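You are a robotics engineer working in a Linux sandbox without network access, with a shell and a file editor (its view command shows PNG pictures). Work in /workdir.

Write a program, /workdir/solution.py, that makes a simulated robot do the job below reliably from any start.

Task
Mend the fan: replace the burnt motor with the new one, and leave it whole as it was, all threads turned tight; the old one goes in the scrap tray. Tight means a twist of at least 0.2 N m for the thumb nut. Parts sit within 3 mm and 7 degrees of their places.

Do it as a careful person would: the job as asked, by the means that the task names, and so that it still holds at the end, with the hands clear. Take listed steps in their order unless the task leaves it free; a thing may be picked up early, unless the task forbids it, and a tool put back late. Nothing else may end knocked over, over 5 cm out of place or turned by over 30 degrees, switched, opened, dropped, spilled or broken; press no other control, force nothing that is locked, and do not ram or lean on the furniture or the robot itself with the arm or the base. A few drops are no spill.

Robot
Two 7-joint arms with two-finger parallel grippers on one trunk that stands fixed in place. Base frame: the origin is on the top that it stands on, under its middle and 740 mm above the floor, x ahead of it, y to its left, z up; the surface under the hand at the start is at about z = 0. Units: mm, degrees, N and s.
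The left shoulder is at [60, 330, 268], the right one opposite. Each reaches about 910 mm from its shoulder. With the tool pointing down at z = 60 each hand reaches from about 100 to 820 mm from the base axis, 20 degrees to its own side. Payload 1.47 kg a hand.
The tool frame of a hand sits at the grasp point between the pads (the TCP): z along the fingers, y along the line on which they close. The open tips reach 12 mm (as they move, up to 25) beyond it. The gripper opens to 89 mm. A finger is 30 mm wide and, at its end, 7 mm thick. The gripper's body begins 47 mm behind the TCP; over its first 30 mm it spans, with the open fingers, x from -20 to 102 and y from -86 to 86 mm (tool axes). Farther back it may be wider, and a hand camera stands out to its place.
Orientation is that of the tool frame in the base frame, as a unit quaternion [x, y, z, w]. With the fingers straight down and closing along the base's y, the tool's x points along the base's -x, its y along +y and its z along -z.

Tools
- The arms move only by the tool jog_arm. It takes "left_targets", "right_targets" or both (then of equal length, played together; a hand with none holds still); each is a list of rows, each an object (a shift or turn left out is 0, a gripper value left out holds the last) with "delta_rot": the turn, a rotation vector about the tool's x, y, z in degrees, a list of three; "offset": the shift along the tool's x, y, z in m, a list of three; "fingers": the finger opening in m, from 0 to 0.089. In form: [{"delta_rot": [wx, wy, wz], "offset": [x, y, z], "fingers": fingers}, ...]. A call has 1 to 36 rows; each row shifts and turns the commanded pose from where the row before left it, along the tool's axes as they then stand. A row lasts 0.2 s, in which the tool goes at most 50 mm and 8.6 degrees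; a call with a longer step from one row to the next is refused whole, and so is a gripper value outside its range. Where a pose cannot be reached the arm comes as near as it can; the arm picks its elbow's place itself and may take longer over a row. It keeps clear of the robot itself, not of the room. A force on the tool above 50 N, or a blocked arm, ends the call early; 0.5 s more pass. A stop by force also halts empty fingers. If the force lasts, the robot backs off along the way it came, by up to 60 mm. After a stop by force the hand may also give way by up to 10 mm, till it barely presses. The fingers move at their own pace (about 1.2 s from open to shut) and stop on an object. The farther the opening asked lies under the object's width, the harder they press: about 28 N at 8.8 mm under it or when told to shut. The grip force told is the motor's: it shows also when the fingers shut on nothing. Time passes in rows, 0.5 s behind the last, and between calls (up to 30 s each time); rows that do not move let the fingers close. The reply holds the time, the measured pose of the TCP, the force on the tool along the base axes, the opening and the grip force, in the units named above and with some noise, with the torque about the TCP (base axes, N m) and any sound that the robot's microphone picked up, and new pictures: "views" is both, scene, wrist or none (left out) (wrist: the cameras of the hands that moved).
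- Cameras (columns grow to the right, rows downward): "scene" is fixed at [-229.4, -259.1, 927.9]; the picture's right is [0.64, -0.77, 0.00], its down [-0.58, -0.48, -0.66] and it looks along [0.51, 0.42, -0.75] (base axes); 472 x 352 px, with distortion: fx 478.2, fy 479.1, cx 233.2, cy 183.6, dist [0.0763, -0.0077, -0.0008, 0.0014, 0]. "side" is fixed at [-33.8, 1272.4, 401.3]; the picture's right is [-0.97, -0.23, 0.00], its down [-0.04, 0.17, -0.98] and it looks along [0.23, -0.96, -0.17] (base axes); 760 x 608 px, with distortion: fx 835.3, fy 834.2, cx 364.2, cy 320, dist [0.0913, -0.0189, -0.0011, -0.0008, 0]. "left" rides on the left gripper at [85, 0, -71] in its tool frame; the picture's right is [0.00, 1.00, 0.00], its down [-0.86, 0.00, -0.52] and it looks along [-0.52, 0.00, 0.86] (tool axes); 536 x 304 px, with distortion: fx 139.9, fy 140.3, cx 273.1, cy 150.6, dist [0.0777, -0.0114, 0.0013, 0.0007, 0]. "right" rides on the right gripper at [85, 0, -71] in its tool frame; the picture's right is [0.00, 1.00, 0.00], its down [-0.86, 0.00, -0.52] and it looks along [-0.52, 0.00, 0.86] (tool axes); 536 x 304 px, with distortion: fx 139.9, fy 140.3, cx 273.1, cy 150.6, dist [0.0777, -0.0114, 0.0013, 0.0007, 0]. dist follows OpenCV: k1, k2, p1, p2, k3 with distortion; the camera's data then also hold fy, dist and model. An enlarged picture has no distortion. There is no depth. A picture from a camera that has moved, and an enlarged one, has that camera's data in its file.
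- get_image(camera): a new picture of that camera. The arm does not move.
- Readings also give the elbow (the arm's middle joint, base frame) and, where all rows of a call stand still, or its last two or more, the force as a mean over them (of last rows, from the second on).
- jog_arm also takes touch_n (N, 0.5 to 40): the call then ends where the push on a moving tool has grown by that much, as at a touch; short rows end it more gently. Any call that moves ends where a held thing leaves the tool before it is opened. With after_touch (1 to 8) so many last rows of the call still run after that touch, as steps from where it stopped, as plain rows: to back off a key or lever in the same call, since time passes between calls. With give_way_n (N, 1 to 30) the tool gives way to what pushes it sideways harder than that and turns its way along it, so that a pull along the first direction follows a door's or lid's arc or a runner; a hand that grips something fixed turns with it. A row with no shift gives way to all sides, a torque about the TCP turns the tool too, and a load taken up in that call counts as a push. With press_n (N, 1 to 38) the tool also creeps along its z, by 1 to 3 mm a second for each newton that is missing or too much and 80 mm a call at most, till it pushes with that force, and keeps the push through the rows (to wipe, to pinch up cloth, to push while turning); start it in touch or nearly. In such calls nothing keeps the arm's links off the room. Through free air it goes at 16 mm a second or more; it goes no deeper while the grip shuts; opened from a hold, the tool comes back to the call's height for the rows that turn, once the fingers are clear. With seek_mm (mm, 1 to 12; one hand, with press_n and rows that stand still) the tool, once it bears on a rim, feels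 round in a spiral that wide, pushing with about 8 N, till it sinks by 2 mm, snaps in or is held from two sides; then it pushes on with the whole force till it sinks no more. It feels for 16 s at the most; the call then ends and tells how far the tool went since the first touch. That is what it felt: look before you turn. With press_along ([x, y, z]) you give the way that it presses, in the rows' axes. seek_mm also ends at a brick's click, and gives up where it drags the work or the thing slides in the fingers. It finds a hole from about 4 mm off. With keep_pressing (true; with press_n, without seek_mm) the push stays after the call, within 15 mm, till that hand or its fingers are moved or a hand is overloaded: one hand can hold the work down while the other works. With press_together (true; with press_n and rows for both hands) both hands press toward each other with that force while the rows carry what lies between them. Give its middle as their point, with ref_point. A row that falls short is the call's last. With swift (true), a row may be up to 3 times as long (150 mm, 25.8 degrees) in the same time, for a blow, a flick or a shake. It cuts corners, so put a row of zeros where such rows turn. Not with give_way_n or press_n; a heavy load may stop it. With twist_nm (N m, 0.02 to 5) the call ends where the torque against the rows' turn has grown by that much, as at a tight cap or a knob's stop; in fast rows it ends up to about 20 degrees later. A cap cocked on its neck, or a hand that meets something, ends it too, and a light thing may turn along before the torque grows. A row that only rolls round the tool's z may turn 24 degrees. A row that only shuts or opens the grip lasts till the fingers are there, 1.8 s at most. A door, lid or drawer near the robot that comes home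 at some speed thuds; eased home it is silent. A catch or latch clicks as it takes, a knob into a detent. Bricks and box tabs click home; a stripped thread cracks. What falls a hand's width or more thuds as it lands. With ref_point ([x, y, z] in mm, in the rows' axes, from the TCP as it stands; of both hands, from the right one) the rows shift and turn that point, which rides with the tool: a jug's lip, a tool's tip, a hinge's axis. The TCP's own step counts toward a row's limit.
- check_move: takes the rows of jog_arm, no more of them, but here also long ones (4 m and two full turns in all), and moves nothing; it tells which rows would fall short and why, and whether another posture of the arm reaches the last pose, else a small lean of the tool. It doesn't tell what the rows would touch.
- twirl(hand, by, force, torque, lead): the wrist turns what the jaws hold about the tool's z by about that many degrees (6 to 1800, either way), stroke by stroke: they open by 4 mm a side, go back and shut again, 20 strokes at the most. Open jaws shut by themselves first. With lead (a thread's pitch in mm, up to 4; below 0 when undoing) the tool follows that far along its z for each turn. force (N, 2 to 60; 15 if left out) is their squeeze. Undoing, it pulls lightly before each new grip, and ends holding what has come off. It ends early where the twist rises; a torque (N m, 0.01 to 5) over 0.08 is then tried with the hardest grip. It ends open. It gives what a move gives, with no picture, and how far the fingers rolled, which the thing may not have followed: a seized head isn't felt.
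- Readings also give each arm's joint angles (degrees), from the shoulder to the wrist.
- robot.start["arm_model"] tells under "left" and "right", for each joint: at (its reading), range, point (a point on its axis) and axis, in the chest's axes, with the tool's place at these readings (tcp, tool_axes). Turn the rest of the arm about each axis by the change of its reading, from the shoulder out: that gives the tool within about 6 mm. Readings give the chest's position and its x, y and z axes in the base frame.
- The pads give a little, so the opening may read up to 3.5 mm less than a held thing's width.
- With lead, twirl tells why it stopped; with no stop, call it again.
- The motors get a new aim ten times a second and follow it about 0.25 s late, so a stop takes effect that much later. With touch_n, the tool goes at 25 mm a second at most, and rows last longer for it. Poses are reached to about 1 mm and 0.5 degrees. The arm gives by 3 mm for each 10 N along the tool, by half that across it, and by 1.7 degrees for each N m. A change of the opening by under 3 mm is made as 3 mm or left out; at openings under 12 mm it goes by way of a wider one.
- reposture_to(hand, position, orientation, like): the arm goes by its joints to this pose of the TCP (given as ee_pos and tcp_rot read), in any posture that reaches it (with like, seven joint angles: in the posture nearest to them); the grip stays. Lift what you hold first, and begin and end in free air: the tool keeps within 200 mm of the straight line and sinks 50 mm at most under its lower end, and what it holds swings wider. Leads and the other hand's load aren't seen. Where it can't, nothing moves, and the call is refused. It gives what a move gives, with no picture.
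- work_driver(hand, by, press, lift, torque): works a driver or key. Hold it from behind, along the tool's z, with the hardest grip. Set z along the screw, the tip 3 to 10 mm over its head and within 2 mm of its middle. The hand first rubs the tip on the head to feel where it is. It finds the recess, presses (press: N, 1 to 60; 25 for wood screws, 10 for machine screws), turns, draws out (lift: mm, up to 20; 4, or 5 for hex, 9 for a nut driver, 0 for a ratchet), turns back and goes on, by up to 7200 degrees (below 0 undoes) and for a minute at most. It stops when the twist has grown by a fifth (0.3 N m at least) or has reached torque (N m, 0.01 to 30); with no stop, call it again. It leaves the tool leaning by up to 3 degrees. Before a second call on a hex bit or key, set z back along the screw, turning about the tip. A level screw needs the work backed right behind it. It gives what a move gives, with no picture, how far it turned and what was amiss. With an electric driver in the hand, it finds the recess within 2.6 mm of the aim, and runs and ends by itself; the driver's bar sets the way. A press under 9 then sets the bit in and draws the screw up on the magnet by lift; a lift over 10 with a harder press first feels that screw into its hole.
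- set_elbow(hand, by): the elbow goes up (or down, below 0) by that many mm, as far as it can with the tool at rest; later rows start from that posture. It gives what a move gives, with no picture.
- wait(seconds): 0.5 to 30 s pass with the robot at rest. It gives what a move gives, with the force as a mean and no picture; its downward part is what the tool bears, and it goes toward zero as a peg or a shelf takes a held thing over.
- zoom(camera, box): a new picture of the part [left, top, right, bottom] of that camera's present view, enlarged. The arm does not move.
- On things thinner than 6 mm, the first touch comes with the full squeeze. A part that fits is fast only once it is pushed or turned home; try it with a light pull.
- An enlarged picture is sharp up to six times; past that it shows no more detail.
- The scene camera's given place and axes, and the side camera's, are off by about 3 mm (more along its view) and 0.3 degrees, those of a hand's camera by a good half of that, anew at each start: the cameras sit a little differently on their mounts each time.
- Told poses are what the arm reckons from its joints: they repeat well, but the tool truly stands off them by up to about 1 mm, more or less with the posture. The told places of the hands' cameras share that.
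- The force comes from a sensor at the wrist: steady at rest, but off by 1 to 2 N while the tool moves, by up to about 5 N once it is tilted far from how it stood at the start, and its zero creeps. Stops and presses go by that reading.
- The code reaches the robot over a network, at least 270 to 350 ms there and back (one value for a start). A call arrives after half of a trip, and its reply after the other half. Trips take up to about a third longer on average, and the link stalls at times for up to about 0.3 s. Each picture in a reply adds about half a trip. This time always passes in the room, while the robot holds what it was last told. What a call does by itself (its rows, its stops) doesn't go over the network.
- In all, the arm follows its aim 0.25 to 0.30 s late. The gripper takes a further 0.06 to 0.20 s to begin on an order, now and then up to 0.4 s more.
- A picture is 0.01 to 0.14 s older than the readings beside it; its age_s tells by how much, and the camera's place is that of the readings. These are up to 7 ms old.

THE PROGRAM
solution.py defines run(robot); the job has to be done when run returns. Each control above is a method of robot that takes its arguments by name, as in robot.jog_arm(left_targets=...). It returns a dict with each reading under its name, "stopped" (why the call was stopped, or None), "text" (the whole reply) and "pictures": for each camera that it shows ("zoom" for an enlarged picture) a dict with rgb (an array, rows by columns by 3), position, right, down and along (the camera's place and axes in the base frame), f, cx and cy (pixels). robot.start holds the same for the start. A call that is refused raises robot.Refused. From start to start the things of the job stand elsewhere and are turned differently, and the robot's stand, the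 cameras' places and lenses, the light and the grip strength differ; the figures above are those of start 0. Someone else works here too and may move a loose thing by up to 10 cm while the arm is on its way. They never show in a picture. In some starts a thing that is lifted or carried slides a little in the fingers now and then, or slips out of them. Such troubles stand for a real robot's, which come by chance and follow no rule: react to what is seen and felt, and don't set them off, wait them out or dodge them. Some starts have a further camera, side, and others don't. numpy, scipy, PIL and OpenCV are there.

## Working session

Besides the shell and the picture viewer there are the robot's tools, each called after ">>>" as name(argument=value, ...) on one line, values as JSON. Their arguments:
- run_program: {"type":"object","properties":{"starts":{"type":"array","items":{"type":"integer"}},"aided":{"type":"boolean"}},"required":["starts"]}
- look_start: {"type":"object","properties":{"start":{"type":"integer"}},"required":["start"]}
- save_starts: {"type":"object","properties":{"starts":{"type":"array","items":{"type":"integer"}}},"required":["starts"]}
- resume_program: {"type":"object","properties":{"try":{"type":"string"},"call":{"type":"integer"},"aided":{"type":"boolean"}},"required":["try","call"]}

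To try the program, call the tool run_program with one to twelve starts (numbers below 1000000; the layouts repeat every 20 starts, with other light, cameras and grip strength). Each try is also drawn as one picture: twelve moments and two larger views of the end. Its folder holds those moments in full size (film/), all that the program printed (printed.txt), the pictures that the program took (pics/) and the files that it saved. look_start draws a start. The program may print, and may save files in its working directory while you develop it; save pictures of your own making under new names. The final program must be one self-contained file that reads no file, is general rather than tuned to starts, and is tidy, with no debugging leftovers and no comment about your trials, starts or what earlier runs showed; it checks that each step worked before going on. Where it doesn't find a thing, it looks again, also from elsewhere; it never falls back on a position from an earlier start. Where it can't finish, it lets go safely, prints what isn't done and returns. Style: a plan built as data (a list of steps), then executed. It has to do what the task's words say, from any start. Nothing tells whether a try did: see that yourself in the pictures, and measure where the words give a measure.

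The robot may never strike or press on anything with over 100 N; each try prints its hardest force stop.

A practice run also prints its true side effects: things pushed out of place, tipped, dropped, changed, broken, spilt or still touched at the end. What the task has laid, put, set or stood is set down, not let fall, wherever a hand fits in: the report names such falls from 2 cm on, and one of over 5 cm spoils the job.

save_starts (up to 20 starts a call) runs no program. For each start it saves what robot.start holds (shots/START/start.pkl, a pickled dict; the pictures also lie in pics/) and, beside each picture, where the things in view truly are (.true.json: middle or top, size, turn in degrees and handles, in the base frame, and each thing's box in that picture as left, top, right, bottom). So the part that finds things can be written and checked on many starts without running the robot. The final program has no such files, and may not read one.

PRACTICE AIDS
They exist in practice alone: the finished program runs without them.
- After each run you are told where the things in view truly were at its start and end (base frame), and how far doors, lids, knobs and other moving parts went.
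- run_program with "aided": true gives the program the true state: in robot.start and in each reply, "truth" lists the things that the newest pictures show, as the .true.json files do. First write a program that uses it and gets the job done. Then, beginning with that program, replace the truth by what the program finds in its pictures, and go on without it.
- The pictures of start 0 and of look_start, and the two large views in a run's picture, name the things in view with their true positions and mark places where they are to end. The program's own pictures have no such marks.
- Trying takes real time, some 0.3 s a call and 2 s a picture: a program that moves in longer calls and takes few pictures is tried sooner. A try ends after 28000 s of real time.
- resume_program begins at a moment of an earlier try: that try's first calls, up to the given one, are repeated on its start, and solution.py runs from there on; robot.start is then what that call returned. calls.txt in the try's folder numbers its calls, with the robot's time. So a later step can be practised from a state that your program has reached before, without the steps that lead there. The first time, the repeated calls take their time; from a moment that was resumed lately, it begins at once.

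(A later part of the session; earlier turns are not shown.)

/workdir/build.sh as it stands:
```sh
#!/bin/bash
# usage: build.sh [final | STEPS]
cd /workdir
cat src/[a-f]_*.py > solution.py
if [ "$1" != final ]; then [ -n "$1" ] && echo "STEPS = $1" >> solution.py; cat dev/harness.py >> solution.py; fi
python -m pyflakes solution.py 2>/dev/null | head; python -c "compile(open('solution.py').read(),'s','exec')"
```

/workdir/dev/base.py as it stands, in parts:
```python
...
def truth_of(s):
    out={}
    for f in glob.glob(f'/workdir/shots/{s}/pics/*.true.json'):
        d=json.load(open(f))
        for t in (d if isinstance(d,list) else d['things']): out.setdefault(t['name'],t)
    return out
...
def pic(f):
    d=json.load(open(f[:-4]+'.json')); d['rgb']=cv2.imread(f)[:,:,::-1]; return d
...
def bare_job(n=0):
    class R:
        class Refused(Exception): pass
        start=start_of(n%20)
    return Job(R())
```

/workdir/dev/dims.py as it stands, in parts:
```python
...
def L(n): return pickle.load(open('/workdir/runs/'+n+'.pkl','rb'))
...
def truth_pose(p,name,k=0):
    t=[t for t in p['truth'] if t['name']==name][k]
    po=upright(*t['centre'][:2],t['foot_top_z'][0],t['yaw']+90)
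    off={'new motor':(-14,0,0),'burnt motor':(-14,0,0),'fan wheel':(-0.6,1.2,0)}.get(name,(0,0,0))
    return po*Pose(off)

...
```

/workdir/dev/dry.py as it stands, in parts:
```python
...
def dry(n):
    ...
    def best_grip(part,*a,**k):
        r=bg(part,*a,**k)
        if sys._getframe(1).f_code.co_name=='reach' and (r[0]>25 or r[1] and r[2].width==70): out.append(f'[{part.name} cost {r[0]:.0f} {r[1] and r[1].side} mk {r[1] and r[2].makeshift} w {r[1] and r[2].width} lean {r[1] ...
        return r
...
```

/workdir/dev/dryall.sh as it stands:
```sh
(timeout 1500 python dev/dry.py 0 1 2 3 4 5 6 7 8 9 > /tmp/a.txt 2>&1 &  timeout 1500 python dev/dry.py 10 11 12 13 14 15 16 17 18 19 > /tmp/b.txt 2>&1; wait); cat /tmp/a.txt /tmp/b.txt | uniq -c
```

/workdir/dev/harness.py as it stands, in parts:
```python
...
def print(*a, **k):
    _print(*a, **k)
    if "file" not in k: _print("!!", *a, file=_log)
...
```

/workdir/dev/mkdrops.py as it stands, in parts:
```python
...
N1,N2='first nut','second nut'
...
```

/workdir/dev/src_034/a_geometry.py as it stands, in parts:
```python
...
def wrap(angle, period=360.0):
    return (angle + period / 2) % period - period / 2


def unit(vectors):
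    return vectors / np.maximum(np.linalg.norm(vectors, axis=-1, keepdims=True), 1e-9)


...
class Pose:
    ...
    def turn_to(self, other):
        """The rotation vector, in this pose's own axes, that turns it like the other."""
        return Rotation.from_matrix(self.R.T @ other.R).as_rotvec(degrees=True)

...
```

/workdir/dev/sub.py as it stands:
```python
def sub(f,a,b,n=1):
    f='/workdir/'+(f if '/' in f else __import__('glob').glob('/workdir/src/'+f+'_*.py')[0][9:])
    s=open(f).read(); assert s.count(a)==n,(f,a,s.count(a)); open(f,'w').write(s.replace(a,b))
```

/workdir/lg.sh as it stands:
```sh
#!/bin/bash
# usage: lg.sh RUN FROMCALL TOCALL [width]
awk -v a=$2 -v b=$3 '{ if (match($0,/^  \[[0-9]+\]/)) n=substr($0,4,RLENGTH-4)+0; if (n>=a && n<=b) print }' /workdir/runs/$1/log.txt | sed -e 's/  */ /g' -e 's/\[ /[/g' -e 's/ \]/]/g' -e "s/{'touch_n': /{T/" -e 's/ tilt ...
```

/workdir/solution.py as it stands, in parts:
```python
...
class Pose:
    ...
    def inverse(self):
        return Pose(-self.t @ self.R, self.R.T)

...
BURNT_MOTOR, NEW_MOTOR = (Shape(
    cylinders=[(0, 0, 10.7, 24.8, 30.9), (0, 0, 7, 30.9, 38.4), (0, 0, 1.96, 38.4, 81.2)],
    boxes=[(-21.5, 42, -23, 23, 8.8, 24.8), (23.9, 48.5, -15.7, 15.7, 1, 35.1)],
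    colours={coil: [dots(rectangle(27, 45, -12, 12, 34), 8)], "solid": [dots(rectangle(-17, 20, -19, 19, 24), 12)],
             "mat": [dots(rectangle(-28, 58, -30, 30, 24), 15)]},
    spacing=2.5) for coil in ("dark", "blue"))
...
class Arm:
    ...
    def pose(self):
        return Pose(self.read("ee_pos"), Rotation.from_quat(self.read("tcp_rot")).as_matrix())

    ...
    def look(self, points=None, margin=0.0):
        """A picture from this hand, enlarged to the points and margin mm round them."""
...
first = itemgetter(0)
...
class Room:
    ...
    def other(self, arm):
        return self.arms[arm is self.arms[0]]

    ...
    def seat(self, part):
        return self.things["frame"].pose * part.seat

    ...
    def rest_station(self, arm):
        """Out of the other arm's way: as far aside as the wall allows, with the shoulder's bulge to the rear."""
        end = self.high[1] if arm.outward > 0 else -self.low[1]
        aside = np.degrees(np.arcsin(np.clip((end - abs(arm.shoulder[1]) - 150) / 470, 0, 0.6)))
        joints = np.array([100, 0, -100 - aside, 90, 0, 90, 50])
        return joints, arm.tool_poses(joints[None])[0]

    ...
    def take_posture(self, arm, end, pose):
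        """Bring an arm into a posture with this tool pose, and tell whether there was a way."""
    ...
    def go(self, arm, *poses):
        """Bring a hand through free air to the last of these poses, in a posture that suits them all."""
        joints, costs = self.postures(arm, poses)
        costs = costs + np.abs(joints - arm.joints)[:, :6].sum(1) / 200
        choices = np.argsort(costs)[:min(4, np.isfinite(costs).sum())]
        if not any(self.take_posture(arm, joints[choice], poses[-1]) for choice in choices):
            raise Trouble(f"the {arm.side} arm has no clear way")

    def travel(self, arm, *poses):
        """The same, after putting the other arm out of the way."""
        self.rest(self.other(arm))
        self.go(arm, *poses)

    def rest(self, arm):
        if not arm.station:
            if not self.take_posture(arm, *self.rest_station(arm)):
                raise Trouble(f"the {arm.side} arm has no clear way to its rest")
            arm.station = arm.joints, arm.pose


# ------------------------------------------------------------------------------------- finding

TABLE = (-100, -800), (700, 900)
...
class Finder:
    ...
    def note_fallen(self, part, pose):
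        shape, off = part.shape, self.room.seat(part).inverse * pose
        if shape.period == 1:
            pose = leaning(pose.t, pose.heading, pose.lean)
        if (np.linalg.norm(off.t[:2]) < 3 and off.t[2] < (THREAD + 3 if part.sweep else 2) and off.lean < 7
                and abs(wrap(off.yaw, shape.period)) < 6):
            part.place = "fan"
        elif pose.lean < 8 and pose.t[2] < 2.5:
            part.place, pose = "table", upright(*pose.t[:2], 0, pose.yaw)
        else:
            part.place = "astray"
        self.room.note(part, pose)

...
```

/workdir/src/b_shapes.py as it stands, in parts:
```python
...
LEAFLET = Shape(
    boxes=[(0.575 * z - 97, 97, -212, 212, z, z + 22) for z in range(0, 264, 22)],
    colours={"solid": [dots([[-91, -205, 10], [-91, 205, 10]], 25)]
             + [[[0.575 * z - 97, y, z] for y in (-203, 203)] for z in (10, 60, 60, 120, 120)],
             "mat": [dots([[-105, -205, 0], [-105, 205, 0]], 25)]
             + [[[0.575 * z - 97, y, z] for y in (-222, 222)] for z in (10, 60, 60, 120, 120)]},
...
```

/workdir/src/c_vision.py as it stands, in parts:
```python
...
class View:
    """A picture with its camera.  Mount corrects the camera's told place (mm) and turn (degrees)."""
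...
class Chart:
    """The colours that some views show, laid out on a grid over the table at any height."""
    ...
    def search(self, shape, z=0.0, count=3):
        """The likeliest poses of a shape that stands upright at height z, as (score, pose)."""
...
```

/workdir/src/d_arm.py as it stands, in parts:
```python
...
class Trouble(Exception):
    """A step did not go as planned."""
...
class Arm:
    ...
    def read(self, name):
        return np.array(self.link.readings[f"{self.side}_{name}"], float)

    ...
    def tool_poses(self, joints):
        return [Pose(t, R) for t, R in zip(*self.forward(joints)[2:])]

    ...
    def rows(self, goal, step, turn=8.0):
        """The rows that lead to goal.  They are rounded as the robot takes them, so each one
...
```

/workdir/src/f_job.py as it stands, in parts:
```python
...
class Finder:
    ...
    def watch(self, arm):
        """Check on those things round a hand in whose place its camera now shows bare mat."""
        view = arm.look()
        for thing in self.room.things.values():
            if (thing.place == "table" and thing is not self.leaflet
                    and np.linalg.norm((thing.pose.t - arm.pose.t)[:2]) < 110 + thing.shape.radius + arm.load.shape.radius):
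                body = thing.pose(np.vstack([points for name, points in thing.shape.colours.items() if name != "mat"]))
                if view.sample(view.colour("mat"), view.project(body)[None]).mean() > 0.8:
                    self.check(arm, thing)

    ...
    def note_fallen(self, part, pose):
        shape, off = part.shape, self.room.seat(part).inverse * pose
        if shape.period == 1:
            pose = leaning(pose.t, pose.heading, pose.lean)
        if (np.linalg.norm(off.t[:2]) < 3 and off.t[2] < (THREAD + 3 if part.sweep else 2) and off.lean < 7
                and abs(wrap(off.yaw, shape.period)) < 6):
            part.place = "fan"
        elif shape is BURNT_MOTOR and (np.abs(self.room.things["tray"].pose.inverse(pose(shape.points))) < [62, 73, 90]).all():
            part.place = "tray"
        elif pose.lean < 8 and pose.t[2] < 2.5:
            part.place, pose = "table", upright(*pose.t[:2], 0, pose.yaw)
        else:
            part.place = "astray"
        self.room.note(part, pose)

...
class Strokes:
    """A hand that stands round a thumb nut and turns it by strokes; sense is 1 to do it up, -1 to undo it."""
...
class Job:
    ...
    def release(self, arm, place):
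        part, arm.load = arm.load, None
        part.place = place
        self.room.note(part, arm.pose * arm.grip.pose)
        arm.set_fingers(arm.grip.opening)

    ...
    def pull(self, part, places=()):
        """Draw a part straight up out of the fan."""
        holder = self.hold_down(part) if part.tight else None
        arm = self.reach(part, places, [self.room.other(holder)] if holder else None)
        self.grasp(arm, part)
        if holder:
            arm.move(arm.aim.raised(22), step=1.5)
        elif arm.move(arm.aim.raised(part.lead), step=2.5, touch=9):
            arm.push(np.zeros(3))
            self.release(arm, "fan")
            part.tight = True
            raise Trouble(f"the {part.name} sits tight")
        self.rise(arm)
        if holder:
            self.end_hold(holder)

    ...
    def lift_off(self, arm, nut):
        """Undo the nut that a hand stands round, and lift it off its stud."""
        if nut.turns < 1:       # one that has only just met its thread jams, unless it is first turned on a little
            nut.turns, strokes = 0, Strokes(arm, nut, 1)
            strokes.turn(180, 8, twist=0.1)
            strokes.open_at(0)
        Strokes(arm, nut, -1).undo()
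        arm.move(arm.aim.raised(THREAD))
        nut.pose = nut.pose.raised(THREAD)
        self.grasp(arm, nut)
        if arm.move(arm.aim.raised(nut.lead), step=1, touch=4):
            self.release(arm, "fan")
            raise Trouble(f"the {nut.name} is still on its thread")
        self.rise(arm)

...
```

```bash
cd /workdir && cat > /tmp/p.py <<'E'
exec(open('/workdir/dev/sub.py').read())
sub('f', '''            nut.turns, strokes = 0, Strokes(arm, nut, 1)
''', '''            nut.turns, strokes = max(nut.turns, 0), Strokes(arm, nut, 1)
''')
sub('f', '''            self.release(arm, "fan")
            raise Trouble(f"the {nut.name} is still on its thread")''', '''            self.release(arm, "fan")
            nut.turns = 0.5
            raise Trouble(f"the {nut.name} is still on its thread")''')
E
python /tmp/p.py; cat > /tmp/lf.py <<'E'
exec(open('/workdir/dev/base.py').read())
for run in sorted(glob.glob('/workdir/runs/03[34]_*')+glob.glob('/workdir/runs/029_*')+glob.glob('/workdir/runs/021_start16')):
    n=int(run.split('start')[1]); fs=sorted(glob.glob(run+'/pics/0[0-2]*_left.png')+glob.glob(run+'/pics/0[0-2]*_right.png')); fs=[f for f in fs if '/000_' not in f][:2]
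    if len(fs)<2: continue
    ch=Chart([View(pic(f)) for f in fs],(-100,-700),(640,800),3)
    r=ch.search(LEAFLET); T=truth_pose({'truth':list(truth_of(n).values())},'leaflet')
    print(os.path.basename(run),round(r[0][0],2),(r[0][1].t-T.t)[:2].round(),round(wrap(r[0][1].yaw-T.yaw),1),'true yaw',round(T.yaw),'second',round(r[1][0],2))
E
python /tmp/lf.py; for n in $(seq 0 19); do python - <<E
import json,glob
for f in glob.glob('/workdir/shots/$n/pics/*scene*.true.json'):
    d=json.load(open(f)); print($n,[(t['centre'],t['yaw']+90) for t in (d if isinstance(d,list) else d['things']) if t['name']=='leaflet'],end='; ')
E
done
```

```text
021_start16 0.94 [3. 1.] 0.0 true yaw 3 second 0.64
029_start0 0.89 [3. 6.] 1.0 true yaw -7 second 0.64
029_start1 0.78 [4. 4.] 0.0 true yaw -12 second 0.62
029_start11 0.87 [3. 5.] 0.0 true yaw 9 second 0.63
029_start13 0.83 [5. 1.] -1.0 true yaw -8 second 0.64
029_start14 0.88 [5. 0.] 0.0 true yaw -12 second 0.55
029_start18 0.83 [ 1. -1.] -1.0 true yaw 7 second 0.55
029_start19 0.82 [3. 2.] -1.0 true yaw -2 second 0.53
029_start2 0.76 [4. 1.] -1.0 true yaw -2 second 0.53
029_start3 0.85 [1. 4.] -1.0 true yaw 1 second 0.54
029_start5 0.77 [4. 0.] 1.0 true yaw -1 second 0.61
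029_start7 0.87 [-1.  6.] -1.0 true yaw 10 second 0.64
029_start9 0.94 [0. 6.] -1.0 true yaw 1 second 0.64
033_start1 0.82 [4. 1.] 0.0 true yaw -12 second 0.62
033_start14 0.88 [5. 0.] 0.0 true yaw -12 second 0.55
034_start0 0.89 [3. 6.] 1.0 true yaw -7 second 0.64
034_start1 0.85 [4. 1.] 0.0 true yaw -12 second 0.62
034_start10 0.89 [5. 5.] 0.0 true yaw 6 second 0.64
034_start11 0.88 [3. 8.] 0.0 true yaw 9 second 0.63
034_start13 0.83 [5. 1.] -1.0 true yaw -8 second 0.64
034_start17 0.77 [ 0. -1.] 2.0 true yaw -2 second 0.57
034_start19 0.82 [3. 2.] -1.0 true yaw -2 second 0.54
034_start2 0.75 [4. 1.] 2.0 true yaw -2 second 0.54
034_start3 0.87 [1. 1.] -1.0 true yaw 1 second 0.54
034_start5 0.76 [4. 3.] -2.0 true yaw -1 second 0.61
034_start7 0.88 [-1.  3.] -1.0 true yaw 10 second 0.64
034_start9 0.93 [0. 6.] -1.0 true yaw 1 second 0.64
0 [([503.0, 170.0, 133.0], -7.0)]; 1 [([427.0, 118.0, 133.0], -12.0)]; 2 [([394.0, 52.0, 133.0], -2.0)]; 3 [([481.0, -110.0, 133.0], 1.0)]; 4 [([511.0, 83.0, 133.0], 1.0)]; 5 [([436.0, 35.0, 133.0], -1.0)]; 6 [([510.0, -62.0, 133.0], 4.0)]; 7 [([474.0, 20.0, 133.0], 10.0)]; 8 [([462.0, 13.0, 133.0], 18.0)]; 9 [([518.0, 110.0, 133.0], 1.0)]; 10 [([459.0, 63.0, 133.0], 6.0)]; 11 [([425.0, 45.0, 133.0], 9.0)]; 12 [([472.0, 20.0, 133.0], -7.0)]; 13 [([471.0, 82.0, 133.0], -8.0)]; 14 [([435.0, -94.0, 133.0], -12.0)]; 15 [([473.0, -67.0, 133.0], -11.0)]; 16 [([518.0, 142.0, 133.0], 3.0)]; 17 [([437.0, -81.0, 133.0], -2.0)]; 18 [([493.0, -66.0, 133.0], 7.0)]; 19 [([398.0, 3.0, 133.0], -2.0)]; 
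```

```bash
cd /workdir && sed -i 's/r\[2\].width==70/r[2].width==71/' dev/dry.py && cat > dev/lint.py <<'E'
import ast,sys,builtins,symtable,re
src=open(sys.argv[1]).read(); tree=ast.parse(src); top=symtable.symtable(src,'s','exec')
defined={s.get_name() for s in top.get_symbols() if s.is_assigned() or s.is_imported() or s.is_namespace()}
used=set()
def walk(t):
    for s in t.get_symbols():
        if s.is_referenced() and (s.is_global() or t is top):
            used.add(s.get_name())
            if s.get_name() not in defined and not hasattr(builtins,s.get_name()): print('undefined',s.get_name(),'in',t.get_name())
        if t.get_type()=='function' and s.is_local() and not s.is_referenced() and not s.get_name().startswith(('_','.')) and s.get_name()!='self':
            if not any(s.get_name() in [x.get_name() for x in c.get_symbols() if x.is_free()] for c in t.get_children()): print('unused local',s.get_name(),'in',t.get_name())
    for c in t.get_children(): walk(c)
walk(top)
print('unused globals',defined-used)
attrs={n.attr for n in ast.walk(tree) if isinstance(n,ast.Attribute)}
print('unused methods',[f.name for c in ast.walk(tree) if isinstance(c,ast.ClassDef) for f in c.body if isinstance(f,ast.FunctionDef) and not f.name.startswith('__') and f.name not in attrs])
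print('long lines',[(i+1,len(l)) for i,l in enumerate(src.split('\n')) if len(l)>120])
E
./build.sh final && python dev/lint.py solution.py && time bash dev/dryall.sh | cut -c1-420
```

```text
unused local points in around
unused local spacing in __init__
unused local y0 in __init__
unused local y1 in __init__
unused local points in layer
unused local colour in layer
unused local name in patches
unused local points in patches
unused local t in skeleton
unused local R in skeleton
unused local upper in skeleton
unused local but in bodies
unused local hand in cost
unused local arms in best_grip
unused local side in best_hold
unused local out in best_hold
unused local ends in is_clear
unused local chart in survey
unused local covers in viewpoints
unused local near in viewpoints
unused local eye in viewpoints
unused local link in __init__
unused local views in note_yaw
unused local covers in note_yaw
unused local views in note_layout
unused globals {'run'}
unused methods []
long lines [(1210, 124), (1342, 127)]
      1 0 yf=110 motor=[317. 295.] sim=1276 cpu=20 hold:r(45,-79,105,55) guar:l(320,460) whee:r(194,-65) burn:r firs:r(320,103) seco:r(320,19) brid:r(341,-107) grom:r(320,166) burn:r(240,-250) new:r grom:r brid:r firs:r seco:r whee:r guar:l []
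      1 1 yf=160 motor=[193. 294.] sim=1419 cpu=31 hold:r(45,-79,105,55) guar:l(320,460) whee:r(173,-23) burn:r firs:r(362,-170) seco:r(425,-191) brid:r(404,-275) grom:r(509,-170) burn:r(240,-200) [new motor cost 40 right mk False w 71 lean 20] new:r grom:r brid:r firs:r seco:r whee:r guar:l []
      1 2 yf=10 motor=[ 31. 150.] sim=1370 cpu=30 hold:l(45,79,-105,55) guar:r(425,-275) whee:r(152,187) burn:r firs:r(236,-149) seco:r(173,-128) brid:r(404,-422) grom:r(299,-212) burn:l(218,-350) [new motor cost 32 right mk False w 46 lean 0] new:r grom:l brid:r firs:l seco:l whee:r guar:r []
      1 3 yf=-40 motor=[230.  91.] sim=1304 cpu=23 hold:r(49,-85,120,63) guar:l(320,208) whee:l(194,-212) burn:l firs:l(320,-44) seco:l(320,-128) brid:l(488,208) grom:l(320,19) burn:r(240,-400) new:r grom:r brid:l firs:l seco:l whee:l guar:r []
      1 4 yf=110 motor=[351. 250.] sim=1275 cpu=22 hold:r(45,-79,105,55) guar:l(341,418) whee:r(194,-65) burn:r firs:r(320,103) seco:r(320,40) brid:r(341,-86) grom:r(383,-191) burn:r(240,-250) new:r grom:r brid:r firs:r seco:r whee:r guar:l []
      1 5 yf=160 motor=[181. 423.] sim=1363 cpu=32 hold:r(45,-79,105,55) guar:l(362,376) whee:r(173,-23) burn:r firs:r(278,19) seco:r(278,-44) brid:r(383,-275) grom:r(488,-254) burn:r(218,-200) [new motor cost 41 left mk False w 71 lean 20] new:l grom:r brid:r firs:r seco:r whee:r guar:l []
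      1 6 yf=-40 motor=[162. 147.] sim=1299 cpu=18 hold:l(45,79,-105,55) guar:r(425,-401) whee:r(299,124) burn:r firs:l(320,-44) seco:l(320,19) brid:l(152,-191) grom:l(320,-107) burn:r(240,-400) new:r grom:r brid:l firs:l seco:l whee:l guar:r []
      1 7 yf=60 motor=[270. 228.] sim=1318 cpu=19 hold:r(45,-79,105,55) guar:l(362,355) whee:l(173,-128) burn:l firs:l(320,19) seco:r(299,-65) brid:r(320,-170) grom:r(173,208) burn:l(240,-300) new:r grom:r brid:r firs:r seco:r whee:l guar:l []
      1 8 yf=10 motor=[221. 222.] sim=1300 cpu=20 hold:r(49,-85,120,63) guar:l(362,355) whee:l(173,-170) burn:l firs:l(320,-65) seco:l(278,-128) brid:l(509,355) grom:l(341,-128) burn:l(218,-350) new:r grom:r brid:l firs:l seco:l whee:l guar:l []
      1 9 yf=60 motor=[314.  80.] sim=1317 cpu=19 hold:r(45,-79,105,55) guar:l(341,397) whee:l(173,-128) burn:l firs:l(320,-2) seco:r(299,-65) brid:r(173,208) grom:r(362,-44) burn:l(240,-300) new:l grom:l brid:r firs:r seco:r whee:l guar:l []
      1 10 yf=60 motor=[265. 364.] sim=1335 cpu=22 hold:r(45,-79,105,55) guar:l(404,397) whee:l(173,-128) burn:l firs:l(320,-23) seco:r(278,-86) brid:r(173,208) grom:r(320,-128) burn:l(240,-300) [new motor cost 22 right mk False w 71 lean 20] new:r grom:r brid:r firs:r seco:r whee:l guar:l []
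      1 11 yf=60 motor=[196. 291.] sim=1440 cpu=29 hold:r(45,-79,105,55) guar:l(362,376) whee:l(173,-128) burn:l firs:l(278,-86) seco:r(194,208) brid:r(404,-275) grom:r(299,-149) burn:l(240,-300) [new motor cost 38 right mk False w 46 lean 20] new:r grom:l brid:r firs:l seco:r whee:l guar:l []
      1 12 yf=60 motor=[324. 298.] sim=1326 cpu=23 hold:r(45,-79,105,55) guar:l(404,397) whee:l(173,-128) burn:l firs:l(320,61) seco:r(299,-65) brid:r(173,208) grom:r(320,124) burn:l(240,-300) new:r grom:r brid:r firs:r seco:r whee:l guar:l []
      1 13 yf=60 motor=[220. 370.] sim=1350 cpu=20 hold:r(45,-79,105,55) guar:l(362,418) whee:l(173,-128) burn:l firs:l(320,61) seco:r(299,-65) brid:r(173,208) grom:r(278,-128) burn:l(240,-300) [new motor cost 21 right mk False w 71 lean 20] new:r grom:l brid:r firs:r seco:r whee:l guar:l []
      1 14 yf=-140 motor=[ 67. 151.] sim=1365 cpu=21 hold:l(45,79,-105,55) guar:r(215,61) whee:l(341,208) burn:l firs:l(446,187) seco:l(215,-275) brid:l(530,208) grom:l(446,250) burn:r(240,-500) [new motor cost 20 right mk False w 71 lean 20] new:r grom:l brid:l firs:l seco:l whee:l guar:l []
      1 15 yf=60 motor=[232. 200.] sim=1336 cpu=24 hold:l(85,49,-150,63) guar:r(404,-422) whee:r(257,-128) burn:r firs:r(320,61) seco:r(320,-23) brid:r(341,187) grom:r(152,-86) burn:l(240,-300) new:l grom:l brid:r firs:r seco:r whee:l guar:r []
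      1 16 yf=110 motor=[286. 280.] sim=1275 cpu=22 hold:r(45,-79,105,55) guar:l(341,418) whee:r(194,-65) burn:r firs:r(320,103) seco:r(320,40) brid:r(341,-65) grom:r(278,-128) burn:r(240,-250) new:r grom:r brid:r firs:r seco:r whee:r guar:l []
      1 17 yf=10 motor=[206. 237.] sim=1319 cpu=22 hold:l(49,85,-120,63) guar:r(425,-422) whee:r(236,-170) burn:r firs:r(173,145) seco:r(236,145) brid:r(341,187) grom:r(131,187) burn:r(240,-350) new:r grom:r brid:r firs:r seco:r whee:l guar:r []
      1 18 yf=10 motor=[ 50. 224.] sim=1271 cpu=21 hold:l(49,85,-120,63) guar:r(236,208) whee:r(299,-149) burn:r firs:r(320,19) seco:r(341,-44) brid:r(404,-359) grom:r(320,82) burn:r(240,-350) [new motor cost 27 right mk False w 46 lean 20] new:r grom:r brid:r firs:r seco:r whee:r guar:r []
      1 19 yf=-40 motor=[130. 155.] sim=1357 cpu=25 hold:l(45,79,-105,55) guar:r(425,-338) whee:r(383,-506) burn:r firs:l(152,-191) seco:l(215,-191) brid:l(362,313) grom:l(215,103) burn:l(240,-400) new:r grom:r brid:l firs:l seco:l whee:r guar:r []
real	3m55.680s
user	7m39.071s
sys	0m0.303s
```

```bash
cd /workdir && ./lg.sh 034_start1 28 70 200 | grep -v "fit \|^==" | sed -e 's/F=\[[^]]*\] T=[^ ]* //' | cut -c1-150 | grep " r \|!!" | head -30; ls runs/034_start1/*.pkl
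```

```text
 [29] t=51 r repo {'LIKE': [76, 7, 0, 109, 0, 65, -104]} p=[180.6 159.8 230.2] y-180 l0.3 w=88.8 g=0.1 j=[71 6 6 109 0 65 -104] 
 [32] t=59 r repo p=[215.2 41.5 204.4] y-90 l37.9 w=88.8 g=0.0 j=[48 -29 18 158 62 26 105] 
 [33] t=62 r jog_2 [0.0] p=[215.3 41.6 204.3] y-90 l37.8 w=0.0 g=20.8 j=[48 -29 18 158 62 26 105] 
 [35] t=64 r jog_6 p=[214.9 47.1 70.] y-90 l37.9 w=0.0 g=19.7 j=[53 0 17 151 119 14 44] 
 [36] t=67 r jog_11 {T5} p=[215.5 89.3 41.7] y-90 l37.9 w=0.0 g=20.4 j=[55 12 15 140 130 12 31] 
 [37] t=70 r jog_9 {T3} p=[215.1 89.4 34.3] y-90 l37.8 w=0.0 g=20.6 j=[56 14 14 140 133 13 28] @8 TOUCH 
 [38] t=71 r jog_4 p=[215.1 89.6 34.2] y-90 l37.6 w=0.0 g=21.3 j=[56 14 14 140 133 13 28] 
 [39] t=73 r jog_2 p=[215.1 89.5 34.2] y-90 l37.8 w=0.0 g=22.0 j=[56 14 14 140 133 13 28] 
 [40] t=74 r jog_1 p=[215. 89.4 34.2] y-90 l38.0 w=0.0 g=22.0 j=[56 14 14 140 134 13 27] 
 [41] t=75 r jog_1 p=[215. 89.2 34.1] y-90 l38.3 w=0.0 g=21.8 j=[56 14 14 140 134 14 26] 
 [42] t=76 r jog_1 p=[215. 89.2 34.1] y-90 l38.4 w=0.0 g=21.8 j=[56 14 14 140 134 14 26] 
 [57] t=102 r jog_6 p=[215.5 89.3 44.1] y-90 l37.8 w=0.0 g=20.2 j=[55 12 16 140 130 12 32] 
 [58] t=104 r jog_4 p=[214.7 46.6 69.5] y-90 l37.7 w=0.0 g=20.9 j=[52 0 18 151 119 14 44] 
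 [59] t=105 r jog_5 p=[214.6 40.5 203.3] y-90 l37.7 w=0.0 g=20.7 j=[47 -30 18 159 62 26 105] 
!! Beginning a step again: the right arm has no clear way to its rest
!! Beginning a step again: the right arm has no clear way to its rest
!! Beginning a step again: the right arm has no clear way to its rest
!! Beginning a step again: the right arm has no clear way to its rest
!! Beginning a step again: the right arm has no clear way to its rest
!! Beginning a step again: the right arm has no clear way to its rest
!! Beginning a step again: the right arm has no clear way to its rest
!! Giving up: the right arm has no clear way to its rest
!! While drawing back: the right arm has no clear way to its rest
 [65] t=134 r repo {'LIKE': [87, -14, -42, 112, 32, 79, 88]} p=[280.1 51. 376.3] y-50 l40.8 w=0.0 g=21.0 j=[90 -15 -44 113 31 78 89] 
 [66] t=136 r repo {'LIKE': [100, 0, -102, 90, 0, 90, 50]} p=[531.1 -351.1 392.3] y-53 l0.2 w=0.0 g=21.0 j=[90 -1 -92 90 -1 90 51] 
!! Not done: take off guard; note yaw wheel; take off wheel; note layout burnt motor, bridge, first nut, second nut; unscrew first nut; unscrew second
runs/034_start1/fits.pkl
runs/034_start1/state_0009.pkl
runs/034_start1/state_0031.pkl
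runs/034_start1/state_0059.pkl
```

```bash
cd /workdir && cat > /tmp/rf.py <<'E'
exec(open('/workdir/dev/base.py').read())
import re,ast
job=bare_job(0); rows=[]
for f in sorted(glob.glob('/workdir/runs/03[34]_*/log.txt')+glob.glob('/workdir/runs/029_*/log.txt')):
    if '034_start13' in f: continue
    last={}
    for l in open(f):
        m=re.match(r'\s+\[(\d+)\] t=(\d+) (\w) (\S+) (.*?)p=\[(.*?)\] y(\S+) l(\S+).* w=([\d.]+) g=([\d.]+) j=\[(.*?)\]',l)
        if m:
            c,t,s,what,opt,p,y,le,w,g,j=m.groups(); cur=(float(w),float(g),np.array(j.split(),float),float(le))
            if what=='repo' and s in last:
                k=re.search(r"LIKE': (\[.*?\])",opt); like=np.array(ast.literal_eval(k.group(1)),float) if k else cur[2]
                rows.append((f[14:-8],c,s,last[s],like,False))
            last[s]=cur
        elif 'REFUSED reposture' in l:
            k=re.search(r"'like', (\[.*?\])",l)
            if not k: continue
            s=re.search(r'\] (left|right) at',l).group(1)[0]
            rows.append((f[14:-8],l.split(']')[0][3:],s,last[s],np.array(ast.literal_eval(k.group(1))),True))
out=[]
for run,c,s,(w,g,j,le),like,ref in rows:
    a=job.arms[s=='r']; P=a.tool_poses(np.linspace(j,like,21)); L=np.array([180-p.lean for p in P])
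    dz=np.degrees(np.arccos(np.clip(P[0].R[2]@P[-1].R[2],-1,1)))
    out.append((g>5 and w>2,ref,L[0],L[-1],L.max(),dz,np.abs(like-j)[:6].max(),run,c))
for load in (False,True):
    print('load',load,'n',sum(o[0]==load for o in out),'refused',sum(o[0]==load and o[1] for o in out))
    for lo,hi in ((0,1),(1,4),(4,7),(7,12),(12,90)):
        sel=[o for o in out if o[0]==load and lo<=o[5]<hi]; print('   tilt change',lo,hi,len(sel),sum(o[1] for o in sel))
for o in out:
    if o[1] and not o[0]: print(np.round(o[2:7]),o[7:])
E
python /tmp/rf.py | head -40
```

```text
load False n 2323 refused 81
   tilt change 0 1 893 74
   tilt change 1 4 506 4
   tilt change 4 7 131 0
   tilt change 7 12 226 0
   tilt change 12 90 566 3
load True n 778 refused 164
   tilt change 0 1 350 4
   tilt change 1 4 108 6
   tilt change 4 7 37 5
   tilt change 7 12 174 65
   tilt change 12 90 109 84
[65.  0. 65. 65. 43.] ('029_start11', '397')
[34.  0. 34. 34. 21.] ('029_start11', '398')
[ 1.  0.  1.  1. 18.] ('029_start11', '400')
[ 1.  0.  1.  1. 18.] ('029_start11', '403')
[ 1.  0.  1.  1. 18.] ('029_start11', '403')
[ 1.  0.  1.  1. 10.] ('029_start11', '404')
[ 0.  0.  1.  0. 19.] ('029_start11', '405')
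[ 1.  0.  1.  1. 18.] ('029_start11', '408')
[ 1.  0.  1.  1. 23.] ('029_start11', '408')
[ 1.  0.  1.  1. 13.] ('029_start11', '409')
[ 1.  0.  1.  1. 19.] ('029_start11', '411')
[ 1.  0.  1.  1. 19.] ('029_start11', '414')
[ 1.  0.  1.  1. 19.] ('029_start11', '414')
[ 0.  0.  0.  0. 10.] ('029_start11', '415')
[ 0.  0.  0.  0. 19.] ('029_start11', '417')
[ 0.  0.  0.  0. 19.] ('029_start11', '420')
[ 0.  0.  0.  0. 19.] ('029_start11', '420')
[1. 0. 1. 1. 9.] ('029_start11', '421')
[ 1.  0.  1.  1. 18.] ('029_start11', '423')
[ 1.  0.  1.  1. 18.] ('029_start11', '426')
[ 1.  0.  1.  1. 18.] ('029_start11', '426')
[ 1.  0.  1.  1. 10.] ('029_start11', '427')
[ 1.  0.  1.  1. 18.] ('029_start11', '428')
[ 1.  0.  1.  1. 18.] ('029_start11', '431')
[ 1.  0.  1.  1. 23.] ('029_start11', '431')
[ 1.  0.  1.  1. 13.] ('029_start11', '432')
[ 1.  0.  1.  1. 19.] ('029_start11', '434')
[ 1.  0.  1.  1. 19.] ('029_start11', '437')
```

```bash
cd /workdir && cat >> /tmp/rf.py <<'E'
print('-----'); seen=set()
for run,c,s,(w,g,j,le),like,ref in rows:
    if not (g>5 and w>2): continue
    a=job.arms[s=='r']; P=a.tool_poses(np.linspace(j,like,21)); U=np.array([p.R[2] for p in P])
    ang=lambda u,v: np.degrees(np.arccos(np.clip(u@v,-1,1)))
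    dz=ang(U[0],U[-1])
    key=(run,ref,round(dz/3),round(w))
    if (dz>4 or ref) and key not in seen:
        seen.add(key); lin=U[0]+(U[-1]-U[0])*np.linspace(0,1,21)[:,None]
        T=np.array([p.t for p in P]); rot=np.linalg.norm(P[0].turn_to(P[-1]))
        print(f"{dz:5.1f} {'REF' if ref else ' ok'} w{w:.0f} L {180-P[0].lean:.0f}>{180-P[-1].lean:.0f} max0 {ang(U,U[0]).max():.0f} dev {np.degrees(np.linalg.norm(U-unit(lin),axis=1)).max():.1f} dj {np.abs(like-j)[:6].max():.0f} rot {rot:.0f} dist {np.linalg.norm(T[0]-T[-1]):.0f} j2 {j[1]:.0f}>{like[1]:.0f} {run[2:]} {c}")
E
python /tmp/rf.py | sed -n '/-----/,$p' | sort -n | awk 'NR%2==0' | head -64
```

```text
  0.0 REF w46 L 0>0 max0 19 dev 18.4 dj 71 rot 39 dist 240 j2 0>-57 9_start18 413
  0.4 REF w34 L 0>0 max0 10 dev 9.7 dj 64 rot 18 dist 309 j2 8>-28 4_start10 368
  4.1  ok w46 L 4>0 max0 4 dev 1.0 dj 50 rot 11 dist 227 j2 -4>-9 9_start18 428
  4.3  ok w34 L 12>8 max0 4 dev 0.3 dj 20 rot 7 dist 95 j2 -11>-12 4_start10 321
  5.2  ok w34 L 5>2 max0 5 dev 1.4 dj 3 rot 93 dist 15 j2 8>10 9_start1 355
  5.6 REF w71 L 1>7 max0 6 dev 2.8 dj 65 rot 50 dist 242 j2 -1>-10 4_start5 441
  8.3  ok w34 L 8>0 max0 8 dev 1.8 dj 44 rot 10 dist 92 j2 -10>0 4_start10 322
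  9.4 REF w34 L 0>9 max0 9 dev 2.4 dj 51 rot 14 dist 158 j2 0>-11 4_start7 298
  9.7  ok w71 L 10>0 max0 10 dev 0.6 dj 122 rot 10 dist 178 j2 0>0 4_start5 408
  9.8 REF w46 L 10>0 max0 10 dev 3.6 dj 59 rot 32 dist 71 j2 -11>0 9_start18 382
 10.3  ok w34 L 0>10 max0 10 dev 3.1 dj 56 rot 13 dist 119 j2 -22>-11 4_start7 284
 11.0 REF w71 L 10>20 max0 11 dev 0.7 dj 87 rot 12 dist 174 j2 1>2 4_start5 495
 11.5 REF w32 L 12>0 max0 12 dev 6.1 dj 76 rot 138 dist 372 j2 -16>0 4_start1 61
 12.3  ok w32 L 1>12 max0 12 dev 11.0 dj 41 rot 130 dist 274 j2 -58>-18 4_start1 61
 13.2 REF w46 L 0>13 max0 14 dev 5.4 dj 48 rot 30 dist 117 j2 0>-23 9_start18 410
 14.2  ok w32 L 26>11 max0 15 dev 6.1 dj 58 rot 25 dist 356 j2 -28>-46 4_start17 388
 15.5 REF w14 L 1>16 max0 16 dev 6.0 dj 43 rot 32 dist 163 j2 26>-6 9_start7 447
 16.2  ok w46 L 16>0 max0 16 dev 1.5 dj 49 rot 25 dist 83 j2 -9>0 9_start18 452
 18.2  ok w46 L 0>18 max0 18 dev 4.8 dj 56 rot 39 dist 171 j2 -1>-19 9_start18 443
 19.2 REF w46 L 0>19 max0 19 dev 6.4 dj 50 rot 30 dist 128 j2 0>-23 9_start18 407
 20.2 REF w32 L 26>20 max0 20 dev 8.7 dj 47 rot 73 dist 204 j2 -28>19 3_start1 71
 21.2 REF w46 L 0>21 max0 21 dev 7.7 dj 53 rot 48 dist 189 j2 0>-27 9_start18 409
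 21.7  ok w34 L 0>21 max0 22 dev 1.8 dj 36 rot 35 dist 326 j2 8>-4 4_start10 371
 22.8 REF w46 L 23>0 max0 23 dev 5.0 dj 68 rot 42 dist 175 j2 -20>0 9_start18 450
 24.0  ok w32 L 24>0 max0 24 dev 6.2 dj 34 rot 95 dist 381 j2 -16>0 3_start1 75
 25.3 REF w32 L 25>0 max0 26 dev 13.4 dj 62 rot 145 dist 391 j2 -22>0 3_start1 72
 25.9 REF w46 L 0>26 max0 26 dev 6.6 dj 49 rot 41 dist 113 j2 0>-19 9_start18 413
 26.3 REF w46 L 26>0 max0 26 dev 8.4 dj 33 rot 62 dist 109 j2 -1>30 9_start13 392
 30.1 REF w14 L 0>30 max0 30 dev 2.9 dj 64 rot 52 dist 426 j2 8>-7 9_start7 421
 31.7 REF w46 L 0>32 max0 32 dev 6.9 dj 43 rot 41 dist 150 j2 0>-28 9_start18 411
 33.0 REF w14 L 1>33 max0 33 dev 3.9 dj 39 rot 51 dist 405 j2 26>-10 9_start7 434
 36.2 REF w14 L 0>36 max0 36 dev 5.7 dj 54 rot 54 dist 388 j2 24>-10 9_start7 431
```

```bash
cd /workdir && for f in runs/03[34]_*/log.txt; do echo "$f refused $(grep -c REFUSED $f) noway $(grep -c 'no clear way' $f)"; done; grep -h -B1 "REFUSED" runs/034_start{0,3,11,17,19,9,2}/log.txt runs/033_start14/log.txt| sed -e 's/F=\[[^]]*\] T=[^ ]* //' -e "s/('orientation', [^)]*)//" -e 's/it found no way there; nothing moved//' -e 's/  */ /g' | cut -c1-170 | head -30
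```

```text
runs/033_start1/log.txt refused 3 noway 0
runs/033_start14/log.txt refused 0 noway 0
runs/034_start0/log.txt refused 0 noway 0
runs/034_start1/log.txt refused 1 noway 9
runs/034_start10/log.txt refused 30 noway 0
runs/034_start11/log.txt refused 0 noway 0
runs/034_start13/log.txt refused 48 noway 6
runs/034_start17/log.txt refused 0 noway 0
runs/034_start19/log.txt refused 0 noway 0
runs/034_start2/log.txt refused 0 noway 0
runs/034_start3/log.txt refused 0 noway 0
runs/034_start5/log.txt refused 38 noway 0
runs/034_start7/log.txt refused 2 noway 0
runs/034_start9/log.txt refused 0 noway 0
```

```bash
cd /workdir && cat > /tmp/p.py <<'E'
exec(open('/workdir/dev/sub.py').read())
sub('e', '''        self.rest(self.other(arm))
        self.go(arm, *poses)

    def rest(self, arm):
        if not arm.station:
            if not self.take_posture(arm, *self.rest_station(arm)):
                raise Trouble(f"the {arm.side} arm has no clear way to its rest")
            arm.station = arm.joints, arm.pose
''', '''        self.rest(self.other(arm))
        self.go(arm, *poses)

    def rest(self, arm):
        """Put an arm out of the way; if it is hemmed in, the other one goes first."""
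        for mover in (arm, self.other(arm), arm):
            if not mover.station and self.take_posture(mover, *self.rest_station(mover)):
                mover.station = mover.joints, mover.pose
            if arm.station:
                return
        raise Trouble(f"the {arm.side} arm has no clear way to its rest")
''')
sub('f', '''        view = arm.look()
        for thing in self.room.things.values():
            if (thing.place == "table" and thing is not self.leaflet
                    and np.linalg.norm((thing.pose.t - arm.pose.t)[:2]) < 110 + thing.shape.radius + arm.load.shape.radius):
''', '''        view, near = arm.look(), 110 + arm.load.shape.radius
        for thing in self.room.things.values():
            if (thing.place == "table" and thing is not self.leaflet
                    and np.linalg.norm((thing.pose.t - arm.pose.t)[:2]) < near + thing.shape.radius):
''')
sub('f', '''        shape, off = part.shape, self.room.seat(part).inverse * pose
''', '''        shape, off = part.shape, self.room.seat(part).inverse * pose
        in_tray = (np.abs(self.room.things["tray"].pose.inverse(pose(shape.points))) < [62, 73, 90]).all()
''')
sub('f', '''        elif shape is BURNT_MOTOR and (np.abs(self.room.things["tray"].pose.inverse(pose(shape.points))) < [62, 73, 90]).all():''','''        elif in_tray and shape is BURNT_MOTOR:''')
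E
python /tmp/p.py; cat dev/mkdrops.py; cat > dev/drops2.txt <<'E'
{1:[('new motor',1,150),(N2,1,60)],
2:[(N1,0,90),('grommet',1,150),('guard',1,120)],
9:[(N2,0,40),('bridge',1,160),('wheel',1,160)],
10:[('burnt motor',0,140),(N1,1,170)],
11:[(N1,0,15),(N2,0,100),('bridge',0,120)],
18:[('guard',0,60),('wheel',0,90)]}
E
./build.sh && python dev/mkdrops.py dev/drops2.txt && python dev/lint.py solution.py | grep undefined
```

```text
"""Practice only: append to solution.py a table of deliberate let-gos, to exercise the recovery code."""
import pickle,sys,numpy as np
N1,N2='first nut','second nut'
STEP={'guard':('take_off','snap_on'),'wheel':('take_off','put_in'),N1:('unscrew','screw_on'),N2:('unscrew','screw_on'),'bridge':('take_off','put_in'),'grommet':('take_off','put_in'),'burnt motor':('scrap',),'new motor':(0,'put_in')}
T=eval(open(sys.argv[1]).read())
tab=[(np.array(pickle.load(open(f'/workdir/shots/{n}/start.pkl','rb'))['left_ee_pos']).tolist(),{(p,STEP[p][k]):(h,0,0) for p,k,h in d}) for n,d in T.items()]
open('/workdir/solution.py','a').write(f"\n_TAB = {tab!r}\ndef DROPS(job): return next((dict(d) for p, d in _TAB if np.linalg.norm(job.arms[0].pose.t - p) < 2), {{}})\n")
undefined STEPS in top
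```

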